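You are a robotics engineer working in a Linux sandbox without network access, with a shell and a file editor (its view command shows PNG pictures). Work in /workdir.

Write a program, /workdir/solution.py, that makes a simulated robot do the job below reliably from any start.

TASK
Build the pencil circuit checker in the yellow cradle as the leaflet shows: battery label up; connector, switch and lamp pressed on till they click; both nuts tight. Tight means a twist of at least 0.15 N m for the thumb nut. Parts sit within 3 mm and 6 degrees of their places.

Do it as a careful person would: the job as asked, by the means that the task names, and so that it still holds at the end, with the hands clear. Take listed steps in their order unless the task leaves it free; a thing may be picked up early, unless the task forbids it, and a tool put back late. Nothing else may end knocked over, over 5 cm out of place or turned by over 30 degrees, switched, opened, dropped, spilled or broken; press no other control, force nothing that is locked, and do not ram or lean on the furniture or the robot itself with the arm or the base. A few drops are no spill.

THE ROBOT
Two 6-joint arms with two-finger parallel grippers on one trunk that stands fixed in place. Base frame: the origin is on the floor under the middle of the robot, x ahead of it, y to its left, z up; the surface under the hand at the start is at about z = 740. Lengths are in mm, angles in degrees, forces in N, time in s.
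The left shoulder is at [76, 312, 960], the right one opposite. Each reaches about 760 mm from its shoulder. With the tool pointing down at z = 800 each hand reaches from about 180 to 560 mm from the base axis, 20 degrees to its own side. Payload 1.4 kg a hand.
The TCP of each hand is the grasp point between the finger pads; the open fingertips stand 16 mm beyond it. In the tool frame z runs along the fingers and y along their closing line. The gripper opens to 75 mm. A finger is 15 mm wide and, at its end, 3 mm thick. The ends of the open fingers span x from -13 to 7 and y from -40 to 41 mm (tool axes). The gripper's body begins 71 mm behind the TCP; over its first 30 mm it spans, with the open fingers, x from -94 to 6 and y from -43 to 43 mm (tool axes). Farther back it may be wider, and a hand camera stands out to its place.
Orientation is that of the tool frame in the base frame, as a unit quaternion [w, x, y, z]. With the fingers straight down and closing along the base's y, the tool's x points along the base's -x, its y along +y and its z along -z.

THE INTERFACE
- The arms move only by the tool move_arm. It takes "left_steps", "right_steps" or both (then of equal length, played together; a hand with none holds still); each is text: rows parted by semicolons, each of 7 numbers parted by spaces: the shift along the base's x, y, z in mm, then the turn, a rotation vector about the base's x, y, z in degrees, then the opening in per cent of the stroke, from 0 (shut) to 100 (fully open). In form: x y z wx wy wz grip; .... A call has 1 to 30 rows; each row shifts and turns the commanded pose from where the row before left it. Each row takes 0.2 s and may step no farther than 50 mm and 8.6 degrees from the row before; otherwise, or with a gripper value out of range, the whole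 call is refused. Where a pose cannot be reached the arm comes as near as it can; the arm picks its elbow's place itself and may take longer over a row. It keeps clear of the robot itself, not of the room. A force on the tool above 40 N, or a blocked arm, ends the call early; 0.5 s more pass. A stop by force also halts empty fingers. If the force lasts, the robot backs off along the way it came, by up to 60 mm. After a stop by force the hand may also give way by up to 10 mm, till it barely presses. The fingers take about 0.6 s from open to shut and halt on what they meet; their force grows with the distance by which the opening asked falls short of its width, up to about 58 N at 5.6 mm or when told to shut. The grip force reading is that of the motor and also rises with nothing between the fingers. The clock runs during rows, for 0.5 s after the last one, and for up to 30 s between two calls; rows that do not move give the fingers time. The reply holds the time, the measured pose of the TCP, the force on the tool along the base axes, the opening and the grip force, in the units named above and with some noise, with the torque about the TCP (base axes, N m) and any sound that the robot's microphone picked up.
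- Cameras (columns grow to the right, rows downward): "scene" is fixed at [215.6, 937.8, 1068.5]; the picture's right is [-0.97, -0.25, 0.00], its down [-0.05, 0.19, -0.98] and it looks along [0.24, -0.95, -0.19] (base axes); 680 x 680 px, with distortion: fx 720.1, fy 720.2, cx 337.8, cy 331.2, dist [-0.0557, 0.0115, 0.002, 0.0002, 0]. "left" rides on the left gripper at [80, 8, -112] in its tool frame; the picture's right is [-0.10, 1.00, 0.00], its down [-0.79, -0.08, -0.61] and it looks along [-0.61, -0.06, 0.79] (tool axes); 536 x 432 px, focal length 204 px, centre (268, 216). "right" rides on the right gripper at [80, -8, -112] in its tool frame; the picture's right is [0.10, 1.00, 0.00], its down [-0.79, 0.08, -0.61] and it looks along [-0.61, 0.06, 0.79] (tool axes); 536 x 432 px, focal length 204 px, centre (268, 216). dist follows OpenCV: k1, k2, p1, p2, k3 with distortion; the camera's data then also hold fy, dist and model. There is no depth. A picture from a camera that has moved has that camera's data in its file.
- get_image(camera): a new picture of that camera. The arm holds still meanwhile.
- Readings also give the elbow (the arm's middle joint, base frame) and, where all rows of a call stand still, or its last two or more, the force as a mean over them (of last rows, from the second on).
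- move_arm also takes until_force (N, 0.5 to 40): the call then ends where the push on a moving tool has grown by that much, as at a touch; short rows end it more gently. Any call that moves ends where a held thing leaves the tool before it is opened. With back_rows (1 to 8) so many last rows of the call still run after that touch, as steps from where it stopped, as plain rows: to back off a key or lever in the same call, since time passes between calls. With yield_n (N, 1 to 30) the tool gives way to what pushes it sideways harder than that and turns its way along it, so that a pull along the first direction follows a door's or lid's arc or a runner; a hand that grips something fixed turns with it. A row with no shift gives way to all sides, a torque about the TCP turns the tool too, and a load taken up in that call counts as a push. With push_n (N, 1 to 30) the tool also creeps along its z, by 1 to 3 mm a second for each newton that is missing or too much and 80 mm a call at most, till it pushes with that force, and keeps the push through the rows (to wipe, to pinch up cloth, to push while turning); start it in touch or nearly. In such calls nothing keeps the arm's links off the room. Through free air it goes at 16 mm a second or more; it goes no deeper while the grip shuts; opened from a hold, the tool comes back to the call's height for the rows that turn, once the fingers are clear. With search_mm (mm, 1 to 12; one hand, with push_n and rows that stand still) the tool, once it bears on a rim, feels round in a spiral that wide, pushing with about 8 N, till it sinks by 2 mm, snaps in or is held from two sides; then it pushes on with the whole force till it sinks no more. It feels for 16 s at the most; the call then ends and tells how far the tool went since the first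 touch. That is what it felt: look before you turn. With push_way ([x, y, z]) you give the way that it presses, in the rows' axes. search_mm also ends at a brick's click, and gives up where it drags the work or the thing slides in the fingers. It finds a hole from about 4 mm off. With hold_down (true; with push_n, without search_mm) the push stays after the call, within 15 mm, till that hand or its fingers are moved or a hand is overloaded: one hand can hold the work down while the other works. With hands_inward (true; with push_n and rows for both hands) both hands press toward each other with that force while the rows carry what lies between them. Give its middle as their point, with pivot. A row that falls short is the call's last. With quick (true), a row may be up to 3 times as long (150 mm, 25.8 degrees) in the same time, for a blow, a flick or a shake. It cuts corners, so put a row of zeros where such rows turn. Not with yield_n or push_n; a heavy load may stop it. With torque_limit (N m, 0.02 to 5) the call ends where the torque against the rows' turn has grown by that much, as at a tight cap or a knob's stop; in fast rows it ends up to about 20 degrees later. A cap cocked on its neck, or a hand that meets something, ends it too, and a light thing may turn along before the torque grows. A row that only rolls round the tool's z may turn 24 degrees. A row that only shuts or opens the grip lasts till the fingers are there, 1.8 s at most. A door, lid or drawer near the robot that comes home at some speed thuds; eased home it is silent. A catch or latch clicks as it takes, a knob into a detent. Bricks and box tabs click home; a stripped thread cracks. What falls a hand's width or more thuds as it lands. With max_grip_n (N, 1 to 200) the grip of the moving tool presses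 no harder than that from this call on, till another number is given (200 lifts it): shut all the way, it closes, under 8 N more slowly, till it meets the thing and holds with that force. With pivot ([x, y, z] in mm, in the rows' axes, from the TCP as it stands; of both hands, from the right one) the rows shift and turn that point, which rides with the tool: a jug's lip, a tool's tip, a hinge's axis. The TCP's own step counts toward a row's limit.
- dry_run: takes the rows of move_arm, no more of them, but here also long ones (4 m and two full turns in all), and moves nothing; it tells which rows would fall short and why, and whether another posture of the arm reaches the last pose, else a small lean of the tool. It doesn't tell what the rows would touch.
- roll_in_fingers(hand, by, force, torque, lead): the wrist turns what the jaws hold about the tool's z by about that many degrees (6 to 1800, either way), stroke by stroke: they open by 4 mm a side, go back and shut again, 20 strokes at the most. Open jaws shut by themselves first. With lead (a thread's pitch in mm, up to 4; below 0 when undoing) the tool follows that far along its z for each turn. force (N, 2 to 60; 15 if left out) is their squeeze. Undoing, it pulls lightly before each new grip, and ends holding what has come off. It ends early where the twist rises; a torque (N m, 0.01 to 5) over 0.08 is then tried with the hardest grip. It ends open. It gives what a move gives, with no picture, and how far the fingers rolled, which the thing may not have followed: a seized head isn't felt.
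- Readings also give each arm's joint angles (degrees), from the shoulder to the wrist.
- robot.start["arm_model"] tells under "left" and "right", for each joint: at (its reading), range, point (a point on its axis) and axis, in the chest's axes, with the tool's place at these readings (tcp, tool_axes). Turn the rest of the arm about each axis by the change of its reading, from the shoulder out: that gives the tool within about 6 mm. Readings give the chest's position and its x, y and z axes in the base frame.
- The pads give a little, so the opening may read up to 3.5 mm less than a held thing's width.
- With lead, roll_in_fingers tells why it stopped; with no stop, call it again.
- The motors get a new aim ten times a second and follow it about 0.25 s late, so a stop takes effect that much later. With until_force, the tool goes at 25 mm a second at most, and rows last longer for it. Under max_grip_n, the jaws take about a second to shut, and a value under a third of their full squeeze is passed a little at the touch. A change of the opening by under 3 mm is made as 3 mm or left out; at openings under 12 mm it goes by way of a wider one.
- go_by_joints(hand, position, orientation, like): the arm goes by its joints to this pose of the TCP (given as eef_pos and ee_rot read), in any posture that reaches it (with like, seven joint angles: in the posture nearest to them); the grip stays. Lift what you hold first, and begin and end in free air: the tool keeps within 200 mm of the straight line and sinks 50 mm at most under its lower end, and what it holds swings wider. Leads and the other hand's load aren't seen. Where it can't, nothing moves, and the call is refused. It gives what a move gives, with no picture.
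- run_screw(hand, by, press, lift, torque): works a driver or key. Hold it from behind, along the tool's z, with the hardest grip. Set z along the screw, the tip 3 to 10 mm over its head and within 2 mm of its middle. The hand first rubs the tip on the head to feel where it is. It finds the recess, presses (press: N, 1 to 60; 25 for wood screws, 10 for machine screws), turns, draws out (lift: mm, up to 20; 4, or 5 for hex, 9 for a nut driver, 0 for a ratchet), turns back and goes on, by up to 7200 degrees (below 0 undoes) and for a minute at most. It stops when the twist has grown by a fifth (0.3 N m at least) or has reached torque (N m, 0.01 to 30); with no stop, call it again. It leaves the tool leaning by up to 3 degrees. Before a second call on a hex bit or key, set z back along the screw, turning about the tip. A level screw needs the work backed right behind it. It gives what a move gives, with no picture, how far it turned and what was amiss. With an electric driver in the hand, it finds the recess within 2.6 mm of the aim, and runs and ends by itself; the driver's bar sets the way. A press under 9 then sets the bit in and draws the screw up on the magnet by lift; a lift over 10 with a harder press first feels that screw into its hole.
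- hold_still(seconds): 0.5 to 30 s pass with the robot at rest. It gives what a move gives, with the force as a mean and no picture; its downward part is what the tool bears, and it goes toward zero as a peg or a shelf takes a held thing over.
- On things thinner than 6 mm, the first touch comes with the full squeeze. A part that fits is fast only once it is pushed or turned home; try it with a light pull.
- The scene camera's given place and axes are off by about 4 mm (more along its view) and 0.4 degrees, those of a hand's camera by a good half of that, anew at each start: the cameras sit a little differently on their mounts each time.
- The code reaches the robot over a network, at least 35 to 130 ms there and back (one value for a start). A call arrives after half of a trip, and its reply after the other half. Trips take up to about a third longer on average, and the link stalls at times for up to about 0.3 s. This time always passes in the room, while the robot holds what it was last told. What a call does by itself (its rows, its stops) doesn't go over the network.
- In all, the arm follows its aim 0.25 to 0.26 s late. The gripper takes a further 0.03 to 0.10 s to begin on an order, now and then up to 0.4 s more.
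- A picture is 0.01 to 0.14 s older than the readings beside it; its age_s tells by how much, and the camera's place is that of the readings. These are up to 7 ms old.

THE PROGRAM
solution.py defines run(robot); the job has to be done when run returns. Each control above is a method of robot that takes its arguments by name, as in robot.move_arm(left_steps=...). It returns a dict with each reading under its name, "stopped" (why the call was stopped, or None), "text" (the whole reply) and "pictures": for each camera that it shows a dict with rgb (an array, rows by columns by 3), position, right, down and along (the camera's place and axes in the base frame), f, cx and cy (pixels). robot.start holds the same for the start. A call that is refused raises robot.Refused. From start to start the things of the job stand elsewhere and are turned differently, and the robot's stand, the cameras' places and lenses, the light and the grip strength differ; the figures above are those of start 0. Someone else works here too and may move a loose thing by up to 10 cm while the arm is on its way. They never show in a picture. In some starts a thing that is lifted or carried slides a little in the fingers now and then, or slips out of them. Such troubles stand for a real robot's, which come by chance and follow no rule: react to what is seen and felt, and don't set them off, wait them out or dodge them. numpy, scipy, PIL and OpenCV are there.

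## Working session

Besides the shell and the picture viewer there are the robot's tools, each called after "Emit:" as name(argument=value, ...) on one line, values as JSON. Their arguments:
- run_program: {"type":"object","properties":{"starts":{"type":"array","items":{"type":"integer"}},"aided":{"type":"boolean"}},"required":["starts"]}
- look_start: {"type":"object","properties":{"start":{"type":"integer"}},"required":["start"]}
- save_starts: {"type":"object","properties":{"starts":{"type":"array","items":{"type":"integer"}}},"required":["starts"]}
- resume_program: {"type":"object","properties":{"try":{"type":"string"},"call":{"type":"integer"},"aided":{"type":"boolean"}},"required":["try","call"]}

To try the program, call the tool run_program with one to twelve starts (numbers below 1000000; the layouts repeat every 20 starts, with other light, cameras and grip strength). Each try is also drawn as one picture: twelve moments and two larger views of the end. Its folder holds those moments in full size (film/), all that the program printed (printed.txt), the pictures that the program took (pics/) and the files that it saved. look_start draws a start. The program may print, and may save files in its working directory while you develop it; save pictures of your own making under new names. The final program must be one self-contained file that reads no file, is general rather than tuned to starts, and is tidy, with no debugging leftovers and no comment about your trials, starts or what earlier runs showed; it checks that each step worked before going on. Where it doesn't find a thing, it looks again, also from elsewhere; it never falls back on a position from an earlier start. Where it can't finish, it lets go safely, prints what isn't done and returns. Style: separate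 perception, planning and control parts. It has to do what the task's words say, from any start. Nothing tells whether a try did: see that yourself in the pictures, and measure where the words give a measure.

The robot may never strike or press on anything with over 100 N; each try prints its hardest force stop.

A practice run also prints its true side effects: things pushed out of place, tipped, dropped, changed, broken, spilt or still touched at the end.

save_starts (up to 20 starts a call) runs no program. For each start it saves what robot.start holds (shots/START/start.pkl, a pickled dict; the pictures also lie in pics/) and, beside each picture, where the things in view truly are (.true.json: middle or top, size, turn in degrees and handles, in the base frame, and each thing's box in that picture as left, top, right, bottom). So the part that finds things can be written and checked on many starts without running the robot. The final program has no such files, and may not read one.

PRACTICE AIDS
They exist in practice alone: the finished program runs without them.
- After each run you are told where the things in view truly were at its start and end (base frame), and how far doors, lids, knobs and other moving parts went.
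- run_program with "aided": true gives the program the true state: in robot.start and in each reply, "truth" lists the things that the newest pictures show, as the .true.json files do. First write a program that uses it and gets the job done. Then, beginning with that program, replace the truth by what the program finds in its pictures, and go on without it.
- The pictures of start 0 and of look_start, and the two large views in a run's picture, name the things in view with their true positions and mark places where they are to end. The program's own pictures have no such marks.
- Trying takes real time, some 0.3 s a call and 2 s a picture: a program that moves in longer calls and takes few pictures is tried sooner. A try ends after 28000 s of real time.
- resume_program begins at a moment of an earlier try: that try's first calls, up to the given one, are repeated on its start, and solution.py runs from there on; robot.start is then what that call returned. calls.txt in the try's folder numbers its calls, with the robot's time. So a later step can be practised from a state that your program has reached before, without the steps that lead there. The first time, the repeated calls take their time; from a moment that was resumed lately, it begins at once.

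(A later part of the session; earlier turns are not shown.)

View /workdir/runs/002_start1/pics/000_scene.png

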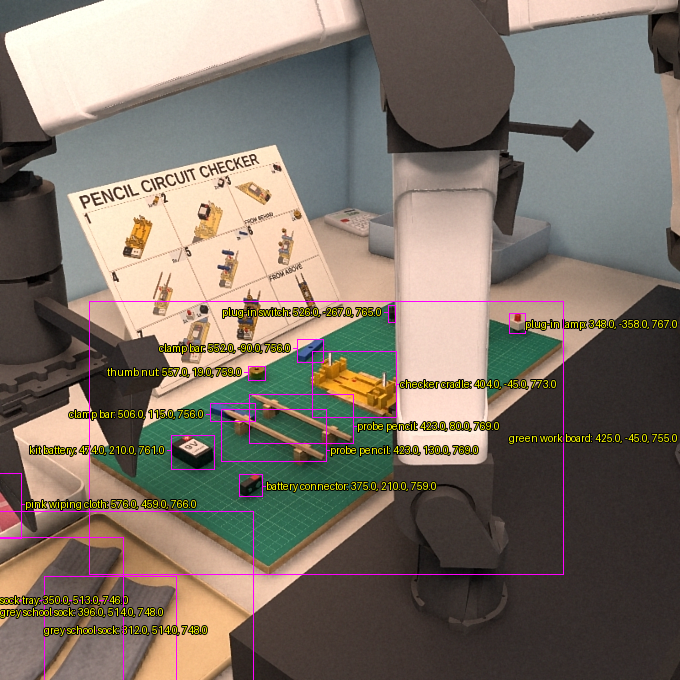

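```bash
cd /workdir && cat > tab.py <<'E'
import json,glob,pickle
for s in range(20):
    th={}
    for c in ('scene','left','right'):
        for t in json.load(open(f'shots/{s}/pics/000_{c}.true.json'))['things']:
            th[(t['name'],tuple(t['centre']) if 'centre' in t else None)]=t
    d=pickle.load(open(f'shots/{s}/start.pkl','rb'))
    print('==',s,'L',d['left_eef_pos'],'R',d['right_eef_pos'],'cam',d['pictures']['scene']['position'],d['pictures']['scene']['f'],d['pictures']['left']['f'],d['pictures']['right']['f'],d['chest position'], 'dist' in d['pictures']['left'])
    for k in sorted(th):
        t=th[k]
        if 'sock' in k[0]: continue
        print('   ',k[0],k[1],t.get('size'),t.get('yaw'),t.get('tilt'),t.get('foot_top_z'))
E
python3 tab.py
```

```text
== 0 L [246.7, 479.2, 1005.9] R [308.7, -131.1, 970.3] cam [ 215.6  937.8 1068.5] 720.1 203.9 203.9 [0.1, -0.1, 960.1] False
    battery connector (475.0, 310.0, 759.0) [26.0, 14.0, 10.0] -90.0 90 [752.0, 766.0]
    checker cradle (503.0, 55.0, 773.0) [60.0, 163.0, 42.0] -90.0 0 [752.0, 794.0]
    clamp bar (571.0, -27.0, 756.0) [62.0, 14.0, 9.0] 120.0 0 [752.0, 761.0]
    clamp bar (608.0, 148.0, 756.0) [62.0, 14.0, 9.0] -160.0 0 [752.0, 761.0]
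    green work board (525.0, 55.0, 755.0) [660.0, 300.0, 30.0] -90.0 0 [740.0, 770.0]
    kit battery (574.0, 310.0, 761.0) [26.0, 18.0, 49.0] -90.0 90 [752.0, 769.0]
    plug-in lamp (572.0, -270.0, 767.0) [20.0, 16.0, 31.0] -27.0 0 [752.0, 783.0]
    plug-in switch (441.0, -254.0, 765.0) [20.0, 16.0, 26.0] 122.0 0 [752.0, 778.0]
    probe pencil (523.0, 180.0, 769.0) [7.0, 8.0, 172.0] 0.0 90 [766.0, 773.0]
    probe pencil (523.0, 230.0, 769.0) [7.0, 8.0, 172.0] 0.0 90 [766.0, 773.0]
    thumb nut (379.0, -13.0, 759.0) [22.0, 22.0, 14.0] -135.0 0 [752.0, 766.0]
    thumb nut (390.0, -134.0, 759.0) [22.0, 22.0, 14.0] 63.0 0 [752.0, 766.0]
== 1 L [254.3, 470.1, 968.9] R [259.8, -83.0, 1001.4] cam [-145.2  687.3 1269.3] 768.8 203.9 203.9 [0.1, -0.0, 960.0] False
    battery connector (375.0, 210.0, 759.0) [26.0, 14.0, 10.0] -90.0 90 [752.0, 766.0]
    checker cradle (404.0, -45.0, 773.0) [60.0, 163.0, 42.0] -90.0 0 [752.0, 794.0]
    clamp bar (506.0, 115.0, 756.0) [62.0, 14.0, 9.0] -170.0 0 [752.0, 761.0]
    clamp bar (552.0, -90.0, 756.0) [62.0, 14.0, 9.0] 104.0 0 [752.0, 761.0]
    green work board (425.0, -45.0, 755.0) [660.0, 300.0, 30.0] -90.0 0 [740.0, 770.0]
    kit battery (474.0, 210.0, 761.0) [26.0, 18.0, 49.0] -90.0 90 [752.0, 769.0]
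    pink wiping cloth (576.0, 459.0, 766.0) None None None None
    plug-in lamp (348.0, -358.0, 767.0) [20.0, 16.0, 31.0] 167.0 0 [752.0, 783.0]
    plug-in switch (526.0, -267.0, 765.0) [20.0, 16.0, 26.0] 137.0 0 [752.0, 778.0]
    probe pencil (423.0, 80.0, 769.0) [7.0, 8.0, 172.0] -6.0 90 [766.0, 773.0]
    probe pencil (423.0, 130.0, 769.0) [7.0, 8.0, 172.0] -6.0 90 [766.0, 773.0]
    thumb nut (360.0, -210.0, 759.0) [22.0, 22.0, 14.0] 90.0 0 [752.0, 766.0]
    thumb nut (557.0, 19.0, 759.0) [22.0, 22.0, 14.0] 63.0 0 [752.0, 766.0]
== 2 L [251.7, 473.2, 968.8] R [320.5, -98.1, 970.1] cam [  92.8   98.6 2143.6] 861.6 203.9 203.9 [-0.0, 0.1, 959.8] False
    battery connector (425.0, 260.0, 759.0) [26.0, 14.0, 10.0] -90.0 90 [752.0, 766.0]
    checker cradle (453.0, 5.0, 773.0) [60.0, 163.0, 42.0] -90.0 0 [752.0, 794.0]
    clamp bar (594.0, -45.0, 756.0) [62.0, 14.0, 9.0] 148.0 0 [752.0, 761.0]
    clamp bar (598.0, 38.0, 756.0) [62.0, 14.0, 9.0] 51.0 0 [752.0, 761.0]
    green work board (475.0, 5.0, 755.0) [660.0, 300.0, 30.0] -90.0 0 [740.0, 770.0]
    kit battery (524.0, 260.0, 761.0) [26.0, 18.0, 49.0] -90.0 90 [752.0, 769.0]
    pink wiping cloth (626.0, 509.0, 766.0) None None None None
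    plug-in lamp (554.0, -263.0, 767.0) [20.0, 16.0, 31.0] 25.0 0 [752.0, 783.0]
    plug-in switch (619.0, -216.0, 765.0) [20.0, 16.0, 26.0] -12.0 0 [752.0, 778.0]
    probe pencil (473.0, 130.0, 769.0) [7.0, 8.0, 172.0] -1.0 90 [766.0, 773.0]
    probe pencil (473.0, 180.0, 769.0) [7.0, 8.0, 172.0] -1.0 90 [766.0, 773.0]
    thumb nut (330.0, -51.0, 759.0) [22.0, 22.0, 14.0] 55.0 0 [752.0, 766.0]
    thumb nut (368.0, -151.0, 759.0) [22.0, 22.0, 14.0] 146.0 0 [752.0, 766.0]
== 3 L [289.6, 415.9, 968.3] R [302.4, -252.0, 970.0] cam [ 178.1  273.6 1811.5] 822.0 203.9 203.9 [0.1, -0.2, 960.0] False
    battery connector (425.0, 160.0, 759.0) [26.0, 14.0, 10.0] -90.0 90 [752.0, 766.0]
    checker cradle (454.0, -95.0, 773.0) [60.0, 163.0, 42.0] -90.0 0 [752.0, 794.0]
    clamp bar (456.0, -187.0, 756.0) [62.0, 14.0, 9.0] -92.0 0 [752.0, 761.0]
    clamp bar (523.0, -2.0, 756.0) [62.0, 14.0, 9.0] -49.0 0 [752.0, 761.0]
    green work board (475.0, -95.0, 755.0) [660.0, 300.0, 30.0] -90.0 0 [740.0, 770.0]
    kit battery (524.0, 160.0, 761.0) [26.0, 18.0, 49.0] -90.0 90 [752.0, 769.0]
    pink wiping cloth (626.0, 409.0, 766.0) None None None None
    plug-in lamp (479.0, -361.0, 767.0) [20.0, 16.0, 31.0] 141.0 0 [752.0, 783.0]
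    plug-in switch (645.0, -353.0, 750.0) [20.0, 16.0, 26.0] -94.0 90 [740.0, 760.0]
    probe pencil (473.0, 30.0, 769.0) [7.0, 8.0, 172.0] -1.0 90 [766.0, 773.0]
    probe pencil (473.0, 80.0, 769.0) [7.0, 8.0, 172.0] -1.0 90 [766.0, 773.0]
    thumb nut (339.0, -275.0, 759.0) [22.0, 22.0, 14.0] 166.0 0 [752.0, 766.0]
    thumb nut (369.0, -181.0, 759.0) [22.0, 22.0, 14.0] -32.0 0 [752.0, 766.0]
== 4 L [297.0, 397.9, 967.9] R [271.9, -193.0, 1030.3] cam [ 214.7 -699.6 1468.6] 637.8 203.9 203.9 [-0.1, -0.1, 960.0] False
    battery connector (375.0, 160.0, 759.0) [26.0, 14.0, 10.0] -90.0 90 [752.0, 766.0]
    checker cradle (403.0, -95.0, 773.0) [60.0, 163.0, 42.0] -90.0 0 [752.0, 794.0]
    clamp bar (414.0, -227.0, 756.0) [62.0, 14.0, 9.0] -68.0 0 [752.0, 761.0]
    clamp bar (556.0, -96.0, 756.0) [62.0, 14.0, 9.0] -67.0 0 [752.0, 761.0]
    green work board (425.0, -95.0, 755.0) [660.0, 300.0, 30.0] -90.0 0 [740.0, 770.0]
    kit battery (474.0, 160.0, 761.0) [26.0, 18.0, 49.0] -90.0 90 [752.0, 769.0]
    pink wiping cloth (576.0, 408.0, 766.0) None None None None
    plug-in lamp (301.0, -316.0, 767.0) [20.0, 16.0, 31.0] 76.0 0 [752.0, 783.0]
    plug-in switch (396.0, -395.0, 765.0) [20.0, 16.0, 26.0] -13.0 0 [752.0, 778.0]
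    probe pencil (423.0, 30.0, 769.0) [7.0, 8.0, 172.0] 0.0 90 [766.0, 773.0]
    probe pencil (423.0, 80.0, 769.0) [7.0, 8.0, 172.0] 0.0 90 [766.0, 773.0]
    thumb nut (339.0, -259.0, 759.0) [22.0, 22.0, 14.0] -23.0 0 [752.0, 766.0]
    thumb nut (360.0, -200.0, 759.0) [22.0, 22.0, 14.0] 90.0 0 [752.0, 766.0]
== 5 L [306.0, 135.1, 970.0] R [258.6, -92.6, 1022.7] cam [ 158.4  790.2 1087.8] 861.6 203.9 203.9 [-0.0, -0.1, 960.0] False
    battery connector (325.0, 260.0, 759.0) [26.0, 14.0, 10.0] -90.0 90 [752.0, 766.0]
    checker cradle (353.0, 5.0, 773.0) [60.0, 163.0, 42.0] -90.0 0 [752.0, 794.0]
    circuit checker leaflet (681.0, -16.0, 873.0) [420.0, 193.0, 265.0] -95.0 0 [740.0, 1005.0]
    clamp bar (446.0, -95.0, 756.0) [62.0, 14.0, 9.0] -102.0 0 [752.0, 761.0]
    clamp bar (451.0, 148.0, 756.0) [62.0, 14.0, 9.0] 179.0 0 [752.0, 761.0]
    green work board (375.0, 5.0, 755.0) [660.0, 300.0, 30.0] -90.0 0 [740.0, 770.0]
    kit battery (424.0, 260.0, 761.0) [26.0, 18.0, 49.0] -90.0 90 [752.0, 769.0]
    plug-in lamp (490.0, -293.0, 767.0) [20.0, 16.0, 31.0] -32.0 0 [752.0, 783.0]
    plug-in switch (288.0, -283.0, 765.0) [20.0, 16.0, 26.0] -1.0 0 [752.0, 778.0]
    probe pencil (373.0, 130.0, 769.0) [7.0, 8.0, 172.0] 0.0 90 [766.0, 773.0]
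    probe pencil (373.0, 180.0, 769.0) [7.0, 8.0, 172.0] 0.0 90 [766.0, 773.0]
    thumb nut (279.0, -108.0, 759.0) [22.0, 22.0, 14.0] 6.0 0 [752.0, 766.0]
    thumb nut (310.0, -160.0, 759.0) [22.0, 22.0, 14.0] 90.0 0 [752.0, 766.0]
== 6 L [297.5, 150.3, 970.1] R [247.2, -114.7, 1027.2] cam [ 134.9  751.9 1091.5] 764.2 203.9 203.9 [-0.1, 0.0, 960.0] False
    battery connector (375.0, 260.0, 759.0) [26.0, 14.0, 10.0] -90.0 90 [752.0, 766.0]
    checker cradle (403.0, 5.0, 773.0) [60.0, 163.0, 42.0] -90.0 0 [752.0, 794.0]
    clamp bar (514.0, -69.0, 756.0) [62.0, 14.0, 9.0] -26.0 0 [752.0, 761.0]
    clamp bar (558.0, 45.0, 756.0) [62.0, 14.0, 9.0] -77.0 0 [752.0, 761.0]
    green work board (425.0, 5.0, 755.0) [660.0, 300.0, 30.0] -90.0 0 [740.0, 770.0]
    kit battery (474.0, 260.0, 761.0) [26.0, 18.0, 49.0] -90.0 90 [752.0, 769.0]
    plug-in lamp (521.0, -244.0, 767.0) [20.0, 16.0, 31.0] -42.0 0 [752.0, 783.0]
    plug-in switch (454.0, -320.0, 765.0) [20.0, 16.0, 26.0] 93.0 0 [752.0, 778.0]
    probe pencil (423.0, 130.0, 769.0) [7.0, 8.0, 172.0] -2.0 90 [766.0, 773.0]
    probe pencil (423.0, 180.0, 769.0) [7.0, 8.0, 172.0] -2.0 90 [766.0, 773.0]
    thumb nut (280.0, -171.0, 759.0) [22.0, 22.0, 14.0] -114.0 0 [752.0, 766.0]
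    thumb nut (281.0, 36.0, 759.0) [22.0, 22.0, 14.0] 85.0 0 [752.0, 766.0]
== 7 L [277.4, 436.4, 967.8] R [294.6, -154.9, 970.1] cam [-345.7 1482.4 1172.1] 861.6 203.9 203.9 [0.0, -0.1, 960.0] False
    battery connector (375.0, 210.0, 759.0) [26.0, 14.0, 10.0] -90.0 90 [752.0, 766.0]
    checker cradle (404.0, -45.0, 773.0) [60.0, 163.0, 42.0] -90.0 0 [752.0, 794.0]
    clamp bar (380.0, -163.0, 756.0) [62.0, 14.0, 9.0] -48.0 0 [752.0, 761.0]
    clamp bar (529.0, 82.0, 756.0) [62.0, 14.0, 9.0] -173.0 0 [752.0, 761.0]
    green work board (425.0, -45.0, 755.0) [660.0, 300.0, 30.0] -90.0 0 [740.0, 770.0]
    kit battery (474.0, 210.0, 761.0) [26.0, 18.0, 49.0] -90.0 90 [752.0, 769.0]
    pink wiping cloth (576.0, 459.0, 766.0) None None None None
    plug-in lamp (448.0, -347.0, 767.0) [20.0, 16.0, 31.0] -78.0 0 [752.0, 783.0]
    plug-in switch (355.0, -322.0, 765.0) [20.0, 16.0, 26.0] 156.0 0 [752.0, 778.0]
    probe pencil (423.0, 80.0, 769.0) [7.0, 8.0, 172.0] -2.0 90 [766.0, 773.0]
    probe pencil (423.0, 130.0, 769.0) [7.0, 8.0, 172.0] -2.0 90 [766.0, 773.0]
    thumb nut (392.0, -223.0, 759.0) [22.0, 22.0, 14.0] 175.0 0 [752.0, 766.0]
    thumb nut (555.0, -65.0, 759.0) [22.0, 22.0, 14.0] 61.0 0 [752.0, 766.0]
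== 8 L [276.1, 439.9, 1004.0] R [299.4, -148.0, 1009.6] cam [-149.9  729.7 1243.5] 776.6 203.9 203.9 [0.1, 0.2, 960.2] False
    battery connector (325.0, 210.0, 759.0) [26.0, 14.0, 10.0] -90.0 90 [752.0, 766.0]
    checker cradle (354.0, -45.0, 773.0) [60.0, 163.0, 42.0] -90.0 0 [752.0, 794.0]
    clamp bar (407.0, 125.0, 756.0) [62.0, 14.0, 9.0] 98.0 0 [752.0, 761.0]
    clamp bar (479.0, 8.0, 756.0) [62.0, 14.0, 9.0] -116.0 0 [752.0, 761.0]
    green work board (375.0, -45.0, 755.0) [660.0, 300.0, 30.0] -90.0 0 [740.0, 770.0]
    kit battery (424.0, 210.0, 761.0) [26.0, 18.0, 49.0] -90.0 90 [752.0, 769.0]
    pink wiping cloth (526.0, 458.0, 766.0) None None None None
    plug-in lamp (513.0, -309.0, 767.0) [20.0, 16.0, 31.0] -60.0 0 [752.0, 783.0]
    plug-in switch (291.0, -336.0, 765.0) [20.0, 16.0, 26.0] 80.0 0 [752.0, 778.0]
    probe pencil (373.0, 80.0, 769.0) [7.0, 8.0, 172.0] -1.0 90 [766.0, 773.0]
    probe pencil (373.0, 130.0, 769.0) [7.0, 8.0, 172.0] -1.0 90 [766.0, 773.0]
    thumb nut (267.0, -230.0, 759.0) [22.0, 22.0, 14.0] 137.0 0 [752.0, 766.0]
    thumb nut (442.0, -158.0, 759.0) [22.0, 22.0, 14.0] 114.0 0 [752.0, 766.0]
== 9 L [287.0, 169.7, 1032.5] R [321.0, -92.2, 970.3] cam [ 170.4  731.7 1105.1] 685.7 203.9 203.9 [-0.1, -0.2, 960.1] False
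    battery connector (325.0, 260.0, 759.0) [26.0, 14.0, 10.0] -90.0 90 [752.0, 766.0]
    checker cradle (353.0, 5.0, 773.0) [60.0, 163.0, 42.0] -90.0 0 [752.0, 794.0]
    circuit checker leaflet (671.0, -4.0, 873.0) [420.0, 193.0, 265.0] -90.0 0 [740.0, 1005.0]
    clamp bar (206.0, 44.0, 747.0) [62.0, 14.0, 9.0] -89.0 90 [740.0, 754.0]
    clamp bar (497.0, 10.0, 756.0) [62.0, 14.0, 9.0] 13.0 0 [752.0, 761.0]
    green work board (375.0, 5.0, 755.0) [660.0, 300.0, 30.0] -90.0 0 [740.0, 770.0]
    kit battery (424.0, 260.0, 761.0) [26.0, 18.0, 49.0] -90.0 90 [752.0, 769.0]
    plug-in lamp (312.0, -297.0, 767.0) [20.0, 16.0, 31.0] -153.0 0 [752.0, 783.0]
    plug-in switch (310.0, -223.0, 765.0) [20.0, 16.0, 26.0] -70.0 0 [752.0, 778.0]
    probe pencil (373.0, 130.0, 769.0) [7.0, 8.0, 172.0] -4.0 90 [766.0, 773.0]
    probe pencil (373.0, 180.0, 769.0) [7.0, 8.0, 172.0] -4.0 90 [766.0, 773.0]
    thumb nut (279.0, -161.0, 759.0) [22.0, 22.0, 14.0] -164.0 0 [752.0, 766.0]
    thumb nut (450.0, 74.0, 759.0) [22.0, 22.0, 14.0] -32.0 0 [752.0, 766.0]
== 10 L [340.3, 272.0, 969.9] R [271.9, -16.2, 970.3] cam [  18.6  825.3 1073.5] 678.7 203.9 203.9 [-0.0, 0.1, 959.9] False
    battery connector (325.0, 360.0, 759.0) [26.0, 14.0, 10.0] -90.0 90 [752.0, 766.0]
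    checker cradle (353.0, 105.0, 773.0) [60.0, 163.0, 42.0] -90.0 0 [752.0, 794.0]
    circuit checker leaflet (669.0, 36.0, 873.0) [420.0, 193.0, 265.0] -94.0 0 [740.0, 1005.0]
    clamp bar (277.0, 5.0, 756.0) [62.0, 14.0, 9.0] -67.0 0 [752.0, 761.0]
    clamp bar (436.0, 9.0, 756.0) [62.0, 14.0, 9.0] 41.0 0 [752.0, 761.0]
    green work board (375.0, 105.0, 755.0) [660.0, 300.0, 30.0] -90.0 0 [740.0, 770.0]
    kit battery (424.0, 360.0, 761.0) [26.0, 18.0, 49.0] -90.0 90 [752.0, 769.0]
    pink wiping cloth (526.0, 608.0, 766.0) None None None None
    plug-in lamp (256.0, -190.0, 767.0) [20.0, 16.0, 31.0] -45.0 0 [752.0, 783.0]
    plug-in switch (237.0, -154.0, 765.0) [20.0, 16.0, 26.0] -87.0 0 [752.0, 778.0]
    probe pencil (373.0, 230.0, 769.0) [7.0, 8.0, 172.0] -3.0 90 [766.0, 773.0]
    probe pencil (373.0, 280.0, 769.0) [7.0, 8.0, 172.0] -3.0 90 [766.0, 773.0]
    thumb nut (334.0, -63.0, 759.0) [22.0, 22.0, 14.0] 75.0 0 [752.0, 766.0]
    thumb nut (432.0, 167.0, 759.0) [22.0, 22.0, 14.0] -175.0 0 [752.0, 766.0]
== 11 L [299.5, 148.6, 1025.6] R [312.9, -116.4, 970.2] cam [  39.  1003.2 1255.9] 861.6 203.9 203.9 [0.1, 0.1, 960.2] False
    battery connector (375.0, 210.0, 759.0) [26.0, 14.0, 10.0] -90.0 90 [752.0, 766.0]
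    checker cradle (403.0, -45.0, 773.0) [60.0, 163.0, 42.0] -90.0 0 [752.0, 794.0]
    circuit checker leaflet (707.0, -55.0, 873.0) [420.0, 193.0, 265.0] -89.0 0 [740.0, 1005.0]
    clamp bar (505.0, 98.0, 756.0) [62.0, 14.0, 9.0] 96.0 0 [752.0, 761.0]
    clamp bar (511.0, -158.0, 756.0) [62.0, 14.0, 9.0] -148.0 0 [752.0, 761.0]
    green work board (425.0, -45.0, 755.0) [660.0, 300.0, 30.0] -90.0 0 [740.0, 770.0]
    kit battery (474.0, 210.0, 761.0) [26.0, 18.0, 49.0] -90.0 90 [752.0, 769.0]
    plug-in lamp (538.0, -338.0, 767.0) [20.0, 16.0, 31.0] 75.0 0 [752.0, 783.0]
    plug-in switch (459.0, -304.0, 765.0) [20.0, 16.0, 26.0] -112.0 0 [752.0, 778.0]
    probe pencil (423.0, 80.0, 769.0) [7.0, 8.0, 172.0] -5.0 90 [766.0, 773.0]
    probe pencil (423.0, 130.0, 769.0) [7.0, 8.0, 172.0] -5.0 90 [766.0, 773.0]
    thumb nut (317.0, -199.0, 759.0) [22.0, 22.0, 14.0] -124.0 0 [752.0, 766.0]
    thumb nut (533.0, 17.0, 759.0) [22.0, 22.0, 14.0] -127.0 0 [752.0, 766.0]
== 12 L [333.0, 213.4, 969.9] R [271.0, -40.4, 1000.6] cam [ 120.6  799.8 1240.4] 655.9 203.9 203.9 [-0.2, -0.2, 959.9] False
    battery connector (275.0, 310.0, 759.0) [26.0, 14.0, 10.0] -90.0 90 [752.0, 766.0]
    checker cradle (303.0, 55.0, 773.0) [60.0, 163.0, 42.0] -90.0 0 [752.0, 794.0]
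    circuit checker leaflet (636.0, 21.0, 873.0) [420.0, 193.0, 265.0] -94.0 0 [740.0, 1005.0]
    clamp bar (371.0, 131.0, 756.0) [62.0, 14.0, 9.0] 15.0 0 [752.0, 761.0]
    clamp bar (426.0, 60.0, 756.0) [62.0, 14.0, 9.0] -95.0 0 [752.0, 761.0]
    green work board (325.0, 55.0, 755.0) [660.0, 300.0, 30.0] -90.0 0 [740.0, 770.0]
    kit battery (374.0, 310.0, 761.0) [26.0, 18.0, 49.0] -90.0 90 [752.0, 769.0]
    pink wiping cloth (476.0, 558.0, 766.0) None None None None
    plug-in lamp (471.0, -188.0, 767.0) [20.0, 16.0, 31.0] -150.0 0 [752.0, 783.0]
    plug-in switch (428.0, -210.0, 765.0) [20.0, 16.0, 26.0] 131.0 0 [752.0, 778.0]
    probe pencil (323.0, 180.0, 769.0) [7.0, 8.0, 172.0] 0.0 90 [766.0, 773.0]
    probe pencil (323.0, 230.0, 769.0) [7.0, 8.0, 172.0] 0.0 90 [766.0, 773.0]
    thumb nut (219.0, -81.0, 759.0) [22.0, 22.0, 14.0] 22.0 0 [752.0, 766.0]
    thumb nut (344.0, -106.0, 759.0) [22.0, 22.0, 14.0] -15.0 0 [752.0, 766.0]
== 13 L [319.6, 231.2, 970.0] R [273.4, -28.0, 969.9] cam [  70.6  774.7 1092.4] 724.3 203.9 203.9 [0.1, 0.3, 960.1] False
    battery connector (275.0, 310.0, 759.0) [26.0, 14.0, 10.0] -90.0 90 [752.0, 766.0]
    checker cradle (303.0, 55.0, 773.0) [60.0, 163.0, 42.0] -90.0 0 [752.0, 794.0]
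    circuit checker leaflet (616.0, 5.0, 873.0) [420.0, 193.0, 265.0] -92.0 0 [740.0, 1005.0]
    clamp bar (419.0, 209.0, 756.0) [62.0, 14.0, 9.0] -164.0 0 [752.0, 761.0]
    clamp bar (464.0, -59.0, 756.0) [62.0, 14.0, 9.0] -88.0 0 [752.0, 761.0]
    green work board (325.0, 55.0, 755.0) [660.0, 300.0, 30.0] -90.0 0 [740.0, 770.0]
    kit battery (374.0, 310.0, 761.0) [26.0, 18.0, 49.0] -90.0 90 [752.0, 769.0]
    pink wiping cloth (476.0, 559.0, 766.0) None None None None
    plug-in lamp (236.0, -265.0, 767.0) [20.0, 16.0, 31.0] 57.0 0 [752.0, 783.0]
    plug-in switch (216.0, -169.0, 765.0) [20.0, 16.0, 26.0] -179.0 0 [752.0, 778.0]
    probe pencil (323.0, 180.0, 769.0) [7.0, 8.0, 172.0] 0.0 90 [766.0, 773.0]
    probe pencil (323.0, 230.0, 769.0) [7.0, 8.0, 172.0] 0.0 90 [766.0, 773.0]
    thumb nut (221.0, -126.0, 759.0) [22.0, 22.0, 14.0] -2.0 0 [752.0, 766.0]
    thumb nut (312.0, -74.0, 759.0) [22.0, 22.0, 14.0] 168.0 0 [752.0, 766.0]
== 14 L [261.1, 462.2, 970.3] R [317.5, -107.8, 970.0] cam [ 112.2  110.5 1774.3] 611.7 203.9 203.9 [-0.2, 0.0, 960.0] False
    battery connector (425.0, 260.0, 759.0) [26.0, 14.0, 10.0] -90.0 90 [752.0, 766.0]
    checker cradle (453.0, 5.0, 773.0) [60.0, 163.0, 42.0] -90.0 0 [752.0, 794.0]
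    clamp bar (356.0, -93.0, 756.0) [62.0, 14.0, 9.0] -34.0 0 [752.0, 761.0]
    clamp bar (568.0, 53.0, 756.0) [62.0, 14.0, 9.0] -82.0 0 [752.0, 761.0]
    green work board (475.0, 5.0, 755.0) [660.0, 300.0, 30.0] -90.0 0 [740.0, 770.0]
    kit battery (524.0, 260.0, 761.0) [26.0, 18.0, 49.0] -90.0 90 [752.0, 769.0]
    pink wiping cloth (626.0, 509.0, 766.0) None None None None
    plug-in lamp (496.0, -304.0, 767.0) [20.0, 16.0, 31.0] 18.0 0 [752.0, 783.0]
    plug-in switch (377.0, -279.0, 765.0) [20.0, 16.0, 26.0] -178.0 0 [752.0, 778.0]
    probe pencil (473.0, 130.0, 769.0) [7.0, 8.0, 172.0] -1.0 90 [766.0, 773.0]
    probe pencil (473.0, 180.0, 769.0) [7.0, 8.0, 172.0] -1.0 90 [766.0, 773.0]
    thumb nut (343.0, -16.0, 759.0) [22.0, 22.0, 14.0] -168.0 0 [752.0, 766.0]
    thumb nut (360.0, -147.0, 759.0) [22.0, 22.0, 14.0] 58.0 0 [752.0, 766.0]
== 15 L [321.8, 88.9, 970.2] R [302.3, -141.7, 1021.3] cam [ 373.7  724.9 1090.3] 644.3 203.9 203.9 [0.1, 0.1, 959.8] False
    battery connector (375.0, 210.0, 759.0) [26.0, 14.0, 10.0] -90.0 90 [752.0, 766.0]
    checker cradle (403.0, -45.0, 773.0) [60.0, 163.0, 42.0] -90.0 0 [752.0, 794.0]
    clamp bar (319.0, -144.0, 756.0) [62.0, 14.0, 9.0] -81.0 0 [752.0, 761.0]
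    clamp bar (547.0, -90.0, 756.0) [62.0, 14.0, 9.0] 29.0 0 [752.0, 761.0]
    green work board (425.0, -45.0, 755.0) [660.0, 300.0, 30.0] -90.0 0 [740.0, 770.0]
    kit battery (474.0, 210.0, 761.0) [26.0, 18.0, 49.0] -90.0 90 [752.0, 769.0]
    plug-in lamp (307.0, -359.0, 767.0) [20.0, 16.0, 31.0] 30.0 0 [752.0, 783.0]
    plug-in switch (429.0, -401.0, 748.0) [20.0, 16.0, 26.0] 159.0 90 [740.0, 756.0]
    probe pencil (423.0, 80.0, 769.0) [7.0, 8.0, 172.0] -4.0 90 [766.0, 773.0]
    probe pencil (423.0, 130.0, 769.0) [7.0, 8.0, 172.0] -4.0 90 [766.0, 773.0]
    thumb nut (389.0, -204.0, 759.0) [22.0, 22.0, 14.0] 9.0 0 [752.0, 766.0]
    thumb nut (511.0, 10.0, 759.0) [22.0, 22.0, 14.0] -165.0 0 [752.0, 766.0]
== 16 L [274.1, 13.0, 990.4] R [310.9, -243.7, 1020.2] cam [ 250.   689.2 1242.6] 750.7 203.9 203.9 [-0.0, 0.1, 960.0] False
    battery connector (325.0, 160.0, 759.0) [26.0, 14.0, 10.0] -90.0 90 [752.0, 766.0]
    checker cradle (353.0, -95.0, 773.0) [60.0, 163.0, 42.0] -90.0 0 [752.0, 794.0]
    circuit checker leaflet (676.0, -137.0, 873.0) [420.0, 193.0, 265.0] -100.0 0 [740.0, 1005.0]
    clamp bar (389.0, -185.0, 756.0) [62.0, 14.0, 9.0] 68.0 0 [752.0, 761.0]
    clamp bar (479.0, -174.0, 756.0) [62.0, 14.0, 9.0] 36.0 0 [752.0, 761.0]
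    green work board (375.0, -95.0, 755.0) [660.0, 300.0, 30.0] -90.0 0 [740.0, 770.0]
    kit battery (424.0, 160.0, 761.0) [26.0, 18.0, 49.0] -90.0 90 [752.0, 769.0]
    plug-in lamp (498.0, -385.0, 767.0) [20.0, 16.0, 31.0] 36.0 0 [752.0, 783.0]
    plug-in switch (395.0, -354.0, 765.0) [20.0, 16.0, 26.0] 29.0 0 [752.0, 778.0]
    probe pencil (373.0, 30.0, 769.0) [7.0, 8.0, 172.0] 1.0 90 [766.0, 773.0]
    probe pencil (373.0, 80.0, 769.0) [7.0, 8.0, 172.0] 1.0 90 [766.0, 773.0]
    thumb nut (240.0, -204.0, 759.0) [22.0, 22.0, 14.0] -99.0 0 [752.0, 766.0]
    thumb nut (338.0, -262.0, 759.0) [22.0, 22.0, 14.0] 124.0 0 [752.0, 766.0]
== 17 L [264.8, 66.1, 970.3] R [308.2, -130.2, 1009.8] cam [3.0000e-01 6.2850e+02 1.0903e+03] 730.8 203.9 203.9 [-0.1, -0.0, 960.1] False
    battery connector (325.0, 210.0, 759.0) [26.0, 14.0, 10.0] -90.0 90 [752.0, 766.0]
    checker cradle (353.0, -45.0, 773.0) [60.0, 163.0, 42.0] -90.0 0 [752.0, 794.0]
    circuit checker leaflet (681.0, -101.0, 873.0) [420.0, 193.0, 265.0] -89.0 0 [740.0, 1005.0]
    clamp bar (498.0, -65.0, 756.0) [62.0, 14.0, 9.0] 154.0 0 [752.0, 761.0]
    clamp bar (503.0, 17.0, 756.0) [62.0, 14.0, 9.0] -110.0 0 [752.0, 761.0]
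    green work board (375.0, -45.0, 755.0) [660.0, 300.0, 30.0] -90.0 0 [740.0, 770.0]
    kit battery (424.0, 210.0, 761.0) [26.0, 18.0, 49.0] -90.0 90 [752.0, 769.0]
    plug-in lamp (404.0, -392.0, 756.0) [20.0, 16.0, 31.0] -23.0 0 [740.0, 771.0]
    plug-in switch (453.0, -316.0, 765.0) [20.0, 16.0, 26.0] -95.0 0 [752.0, 778.0]
    probe pencil (373.0, 80.0, 769.0) [7.0, 8.0, 172.0] -1.0 90 [766.0, 773.0]
    probe pencil (373.0, 130.0, 769.0) [7.0, 8.0, 172.0] -1.0 90 [766.0, 773.0]
    thumb nut (243.0, -200.0, 759.0) [22.0, 22.0, 14.0] -111.0 0 [752.0, 766.0]
    thumb nut (390.0, -163.0, 759.0) [22.0, 22.0, 14.0] -140.0 0 [752.0, 766.0]
== 18 L [302.2, 140.9, 970.1] R [314.8, -108.6, 970.7] cam [  96.9  779.3 1051.9] 842.4 203.9 203.9 [-0.2, 0.1, 959.9] False
    battery connector (375.0, 260.0, 759.0) [26.0, 14.0, 10.0] -90.0 90 [752.0, 766.0]
    checker cradle (403.0, 5.0, 773.0) [60.0, 163.0, 42.0] -90.0 0 [752.0, 794.0]
    circuit checker leaflet (709.0, -66.0, 873.0) [420.0, 193.0, 265.0] -87.0 0 [740.0, 1005.0]
    clamp bar (479.0, -61.0, 756.0) [62.0, 14.0, 9.0] -156.0 0 [752.0, 761.0]
    clamp bar (535.0, -5.0, 756.0) [62.0, 14.0, 9.0] 4.0 0 [752.0, 761.0]
    green work board (425.0, 5.0, 755.0) [660.0, 300.0, 30.0] -90.0 0 [740.0, 770.0]
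    kit battery (474.0, 260.0, 761.0) [26.0, 18.0, 49.0] -90.0 90 [752.0, 769.0]
    plug-in lamp (546.0, -262.0, 767.0) [20.0, 16.0, 31.0] -155.0 0 [752.0, 783.0]
    plug-in switch (303.0, -290.0, 765.0) [20.0, 16.0, 26.0] -91.0 0 [752.0, 778.0]
    probe pencil (423.0, 130.0, 769.0) [7.0, 8.0, 172.0] -1.0 90 [766.0, 773.0]
    probe pencil (423.0, 180.0, 769.0) [7.0, 8.0, 172.0] -1.0 90 [766.0, 773.0]
    thumb nut (288.0, -59.0, 759.0) [22.0, 22.0, 14.0] -129.0 0 [752.0, 766.0]
    thumb nut (470.0, -155.0, 759.0) [22.0, 22.0, 14.0] 176.0 0 [752.0, 766.0]
== 19 L [320.2, 98.3, 969.9] R [300.7, -145.0, 991.9] cam [  73.2  660.  1198.4] 826.6 203.9 203.9 [-0.1, 0.1, 960.0] False
    battery connector (325.0, 210.0, 759.0) [26.0, 14.0, 10.0] -90.0 90 [752.0, 766.0]
    checker cradle (353.0, -45.0, 773.0) [60.0, 163.0, 42.0] -90.0 0 [752.0, 794.0]
    circuit checker leaflet (688.0, -63.0, 873.0) [420.0, 193.0, 265.0] -101.0 0 [740.0, 1005.0]
    clamp bar (250.0, -178.0, 756.0) [62.0, 14.0, 9.0] -11.0 0 [752.0, 761.0]
    clamp bar (507.0, -166.0, 756.0) [62.0, 14.0, 9.0] -123.0 0 [752.0, 761.0]
    green work board (375.0, -45.0, 755.0) [660.0, 300.0, 30.0] -90.0 0 [740.0, 770.0]
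    kit battery (424.0, 210.0, 761.0) [26.0, 18.0, 49.0] -90.0 90 [752.0, 769.0]
    plug-in lamp (266.0, -270.0, 767.0) [20.0, 16.0, 31.0] 10.0 0 [752.0, 783.0]
    plug-in switch (276.0, -363.0, 765.0) [20.0, 16.0, 26.0] 100.0 0 [752.0, 778.0]
    probe pencil (373.0, 80.0, 769.0) [7.0, 8.0, 172.0] -4.0 90 [766.0, 773.0]
    probe pencil (373.0, 130.0, 769.0) [7.0, 8.0, 172.0] -4.0 90 [766.0, 773.0]
    thumb nut (327.0, -207.0, 759.0) [22.0, 22.0, 14.0] 47.0 0 [752.0, 766.0]
    thumb nut (494.0, 51.0, 759.0) [22.0, 22.0, 14.0] -80.0 0 [752.0, 766.0]
```

```bash
cd /workdir && mkdir -p v && python3 -c "
from PIL import Image
W=Image.new('RGB',(5*400,4*400))
for s in range(20):
    im=Image.open(f'shots/{s}/pics/000_scene.png'); print(im.size,end=' ')
    W.paste(im.resize((400,400)),((s%5)*400,(s//5)*400))
W.save('v/all.png')
"
```

```text
(680, 680) (680, 680) (680, 680) (680, 680) (680, 680) (680, 680) (680, 680) (680, 680) (680, 680) (680, 680) (680, 680) (680, 680) (680, 680) (680, 680) (680, 680) (680, 680) (680, 680) (680, 680) (680, 680) (680, 680) 
```

View /workdir/v/all.png

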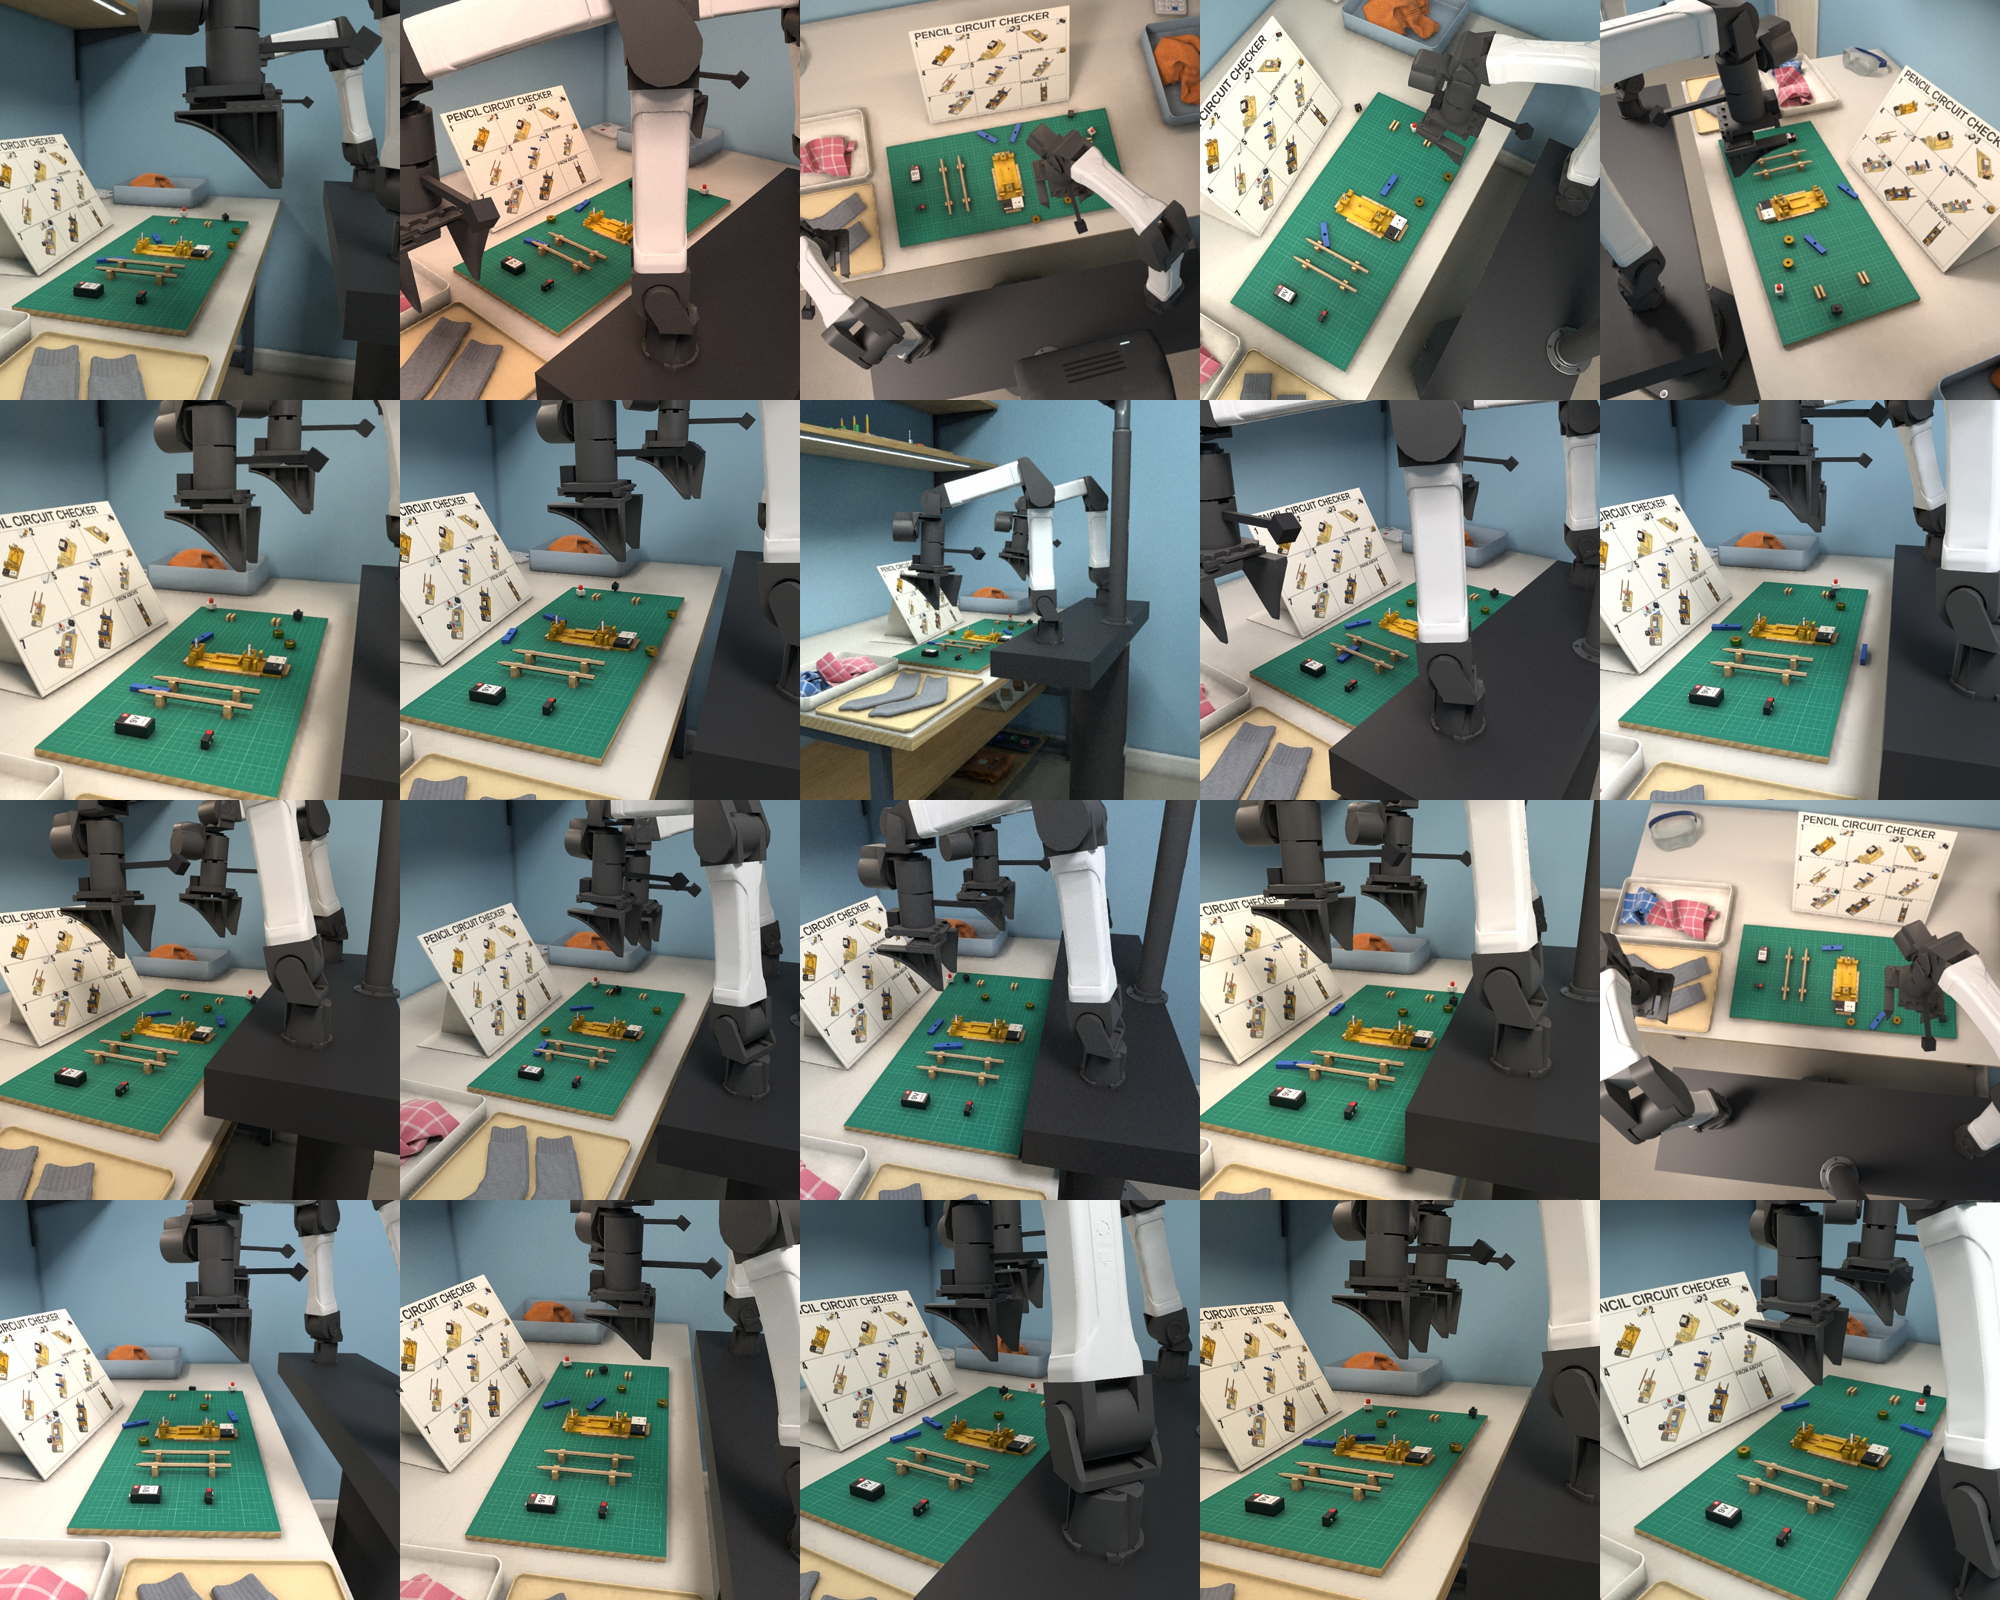

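```bash
cd /workdir && mkdir -p dev && cat > dev/base.py <<'E'
import numpy as np, pickle, os, time
from scipy.spatial.transform import Rotation as Rot
def q2R(q): return Rot.from_quat([q[1],q[2],q[3],q[0]]).as_matrix()
def rv(v): return Rot.from_rotvec(np.radians(v)).as_matrix()
def logR(R): return np.degrees(Rot.from_matrix(R).as_rotvec())
DOWN=np.diag([-1.,1,-1])
def tool(yaw=0,pitch=0,roll=0): return rv([0,0,yaw])@rv([0,pitch,0])@rv([roll,0,0])@DOWN
LOG=[]
class Hand:
    def __init__(s,robot,side):
        s.r=robot; s.side=side; s.last=robot.start
        s.p,s.R=s.meas(); s.g=100
    def meas(s): return np.array(s.last[s.side+'_eef_pos']),q2R(s.last[s.side+'_ee_rot'])
    def rows(s,p,R,g=None,step=35,turn=7,hold=0):
        g=s.g if g is None else g
        d=np.array(p)-s.p; w=logR(R@s.R.T)
        n=int(max(1,np.ceil(np.linalg.norm(d)/step),np.ceil(np.linalg.norm(w)/turn)))
        return [list(d/n)+list(w/n)+[g]]*n+[[0]*6+[g]]*hold
    def send(s,rows,**kw):
        t='; '.join(' '.join('%.3f'%v for v in r) for r in rows)
        t0=time.time()
        s.last=s.r.move_arm(**{s.side+'_steps':t},**kw)
        for r in rows: s.p=s.p+r[:3]; s.R=rv(r[3:6])@s.R; s.g=r[6]
        p,R=s.meas(); L=s.last
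        print('%s t=%.1f cmd'%(s.side,L['t']),s.p.round(1),'err',(p-s.p).round(1),logR(R@s.R.T).round(1),'F',L[s.side+'_ft_force'],'w',L[s.side+'_gripper_width'],L['stopped'],list(L.get('pictures',{})),'%.1fs'%(time.time()-t0))
        LOG.append(dict(kind='move',side=s.side,cp=s.p.copy(),cR=s.R.copy(),reply=L))
        return L
    def go(s,p,R=None,g=None,step=35,turn=7,hold=0,**kw):
        return s.send(s.rows(p,s.R if R is None else R,g,step,turn,hold),**kw)
    def pic(s,cam=None):
        t0=time.time()
        L=s.r.get_image(camera=cam or s.side)
        print('pic',len(LOG),'%.1fs'%(time.time()-t0))
        LOG.append(dict(kind='pic',side=s.side,cp=s.p.copy(),cR=s.R.copy(),reply=L,last={k:v for k,v in s.last.items() if k!='pictures'}))
        return L
def save(): pickle.dump(LOG,open('log.pkl','wb'))
E
cat dev/base.py > solution.py; cat >> solution.py <<'E'
def run(robot):
    print([a for a in dir(robot) if not a.startswith('_')])
    h=Hand(robot,'right'); l=Hand(robot,'left')
    try:
        L=l.go([250,400,1000],tool()); print(L['text']); print(L.keys())
        l.send([[0]*6+[100]]*2)
        l.send([[0]*6+[100]]*2)
        n=np.array([-0.891,0,0.454]); up=np.array([0.454,0,0.891]); foot=np.array([575,-4,742.])
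        first=True
        for sdist,ys in ((215,(-135,0,135)),(130,(135,0,-135)),(45,(-135,0,135))):
            for y in ys:
                c=foot+up*sdist+[0,y,0]
                R=tool(0,-55)
                p=c+up*75+n*45
                h.go(p,R,hold=2)
                L=h.pic()
                if first: print(L['text']); print(L.keys()); first=False
        h.go([350,-100,950],tool())
    finally: save()
E
```

```text
(no output)
```

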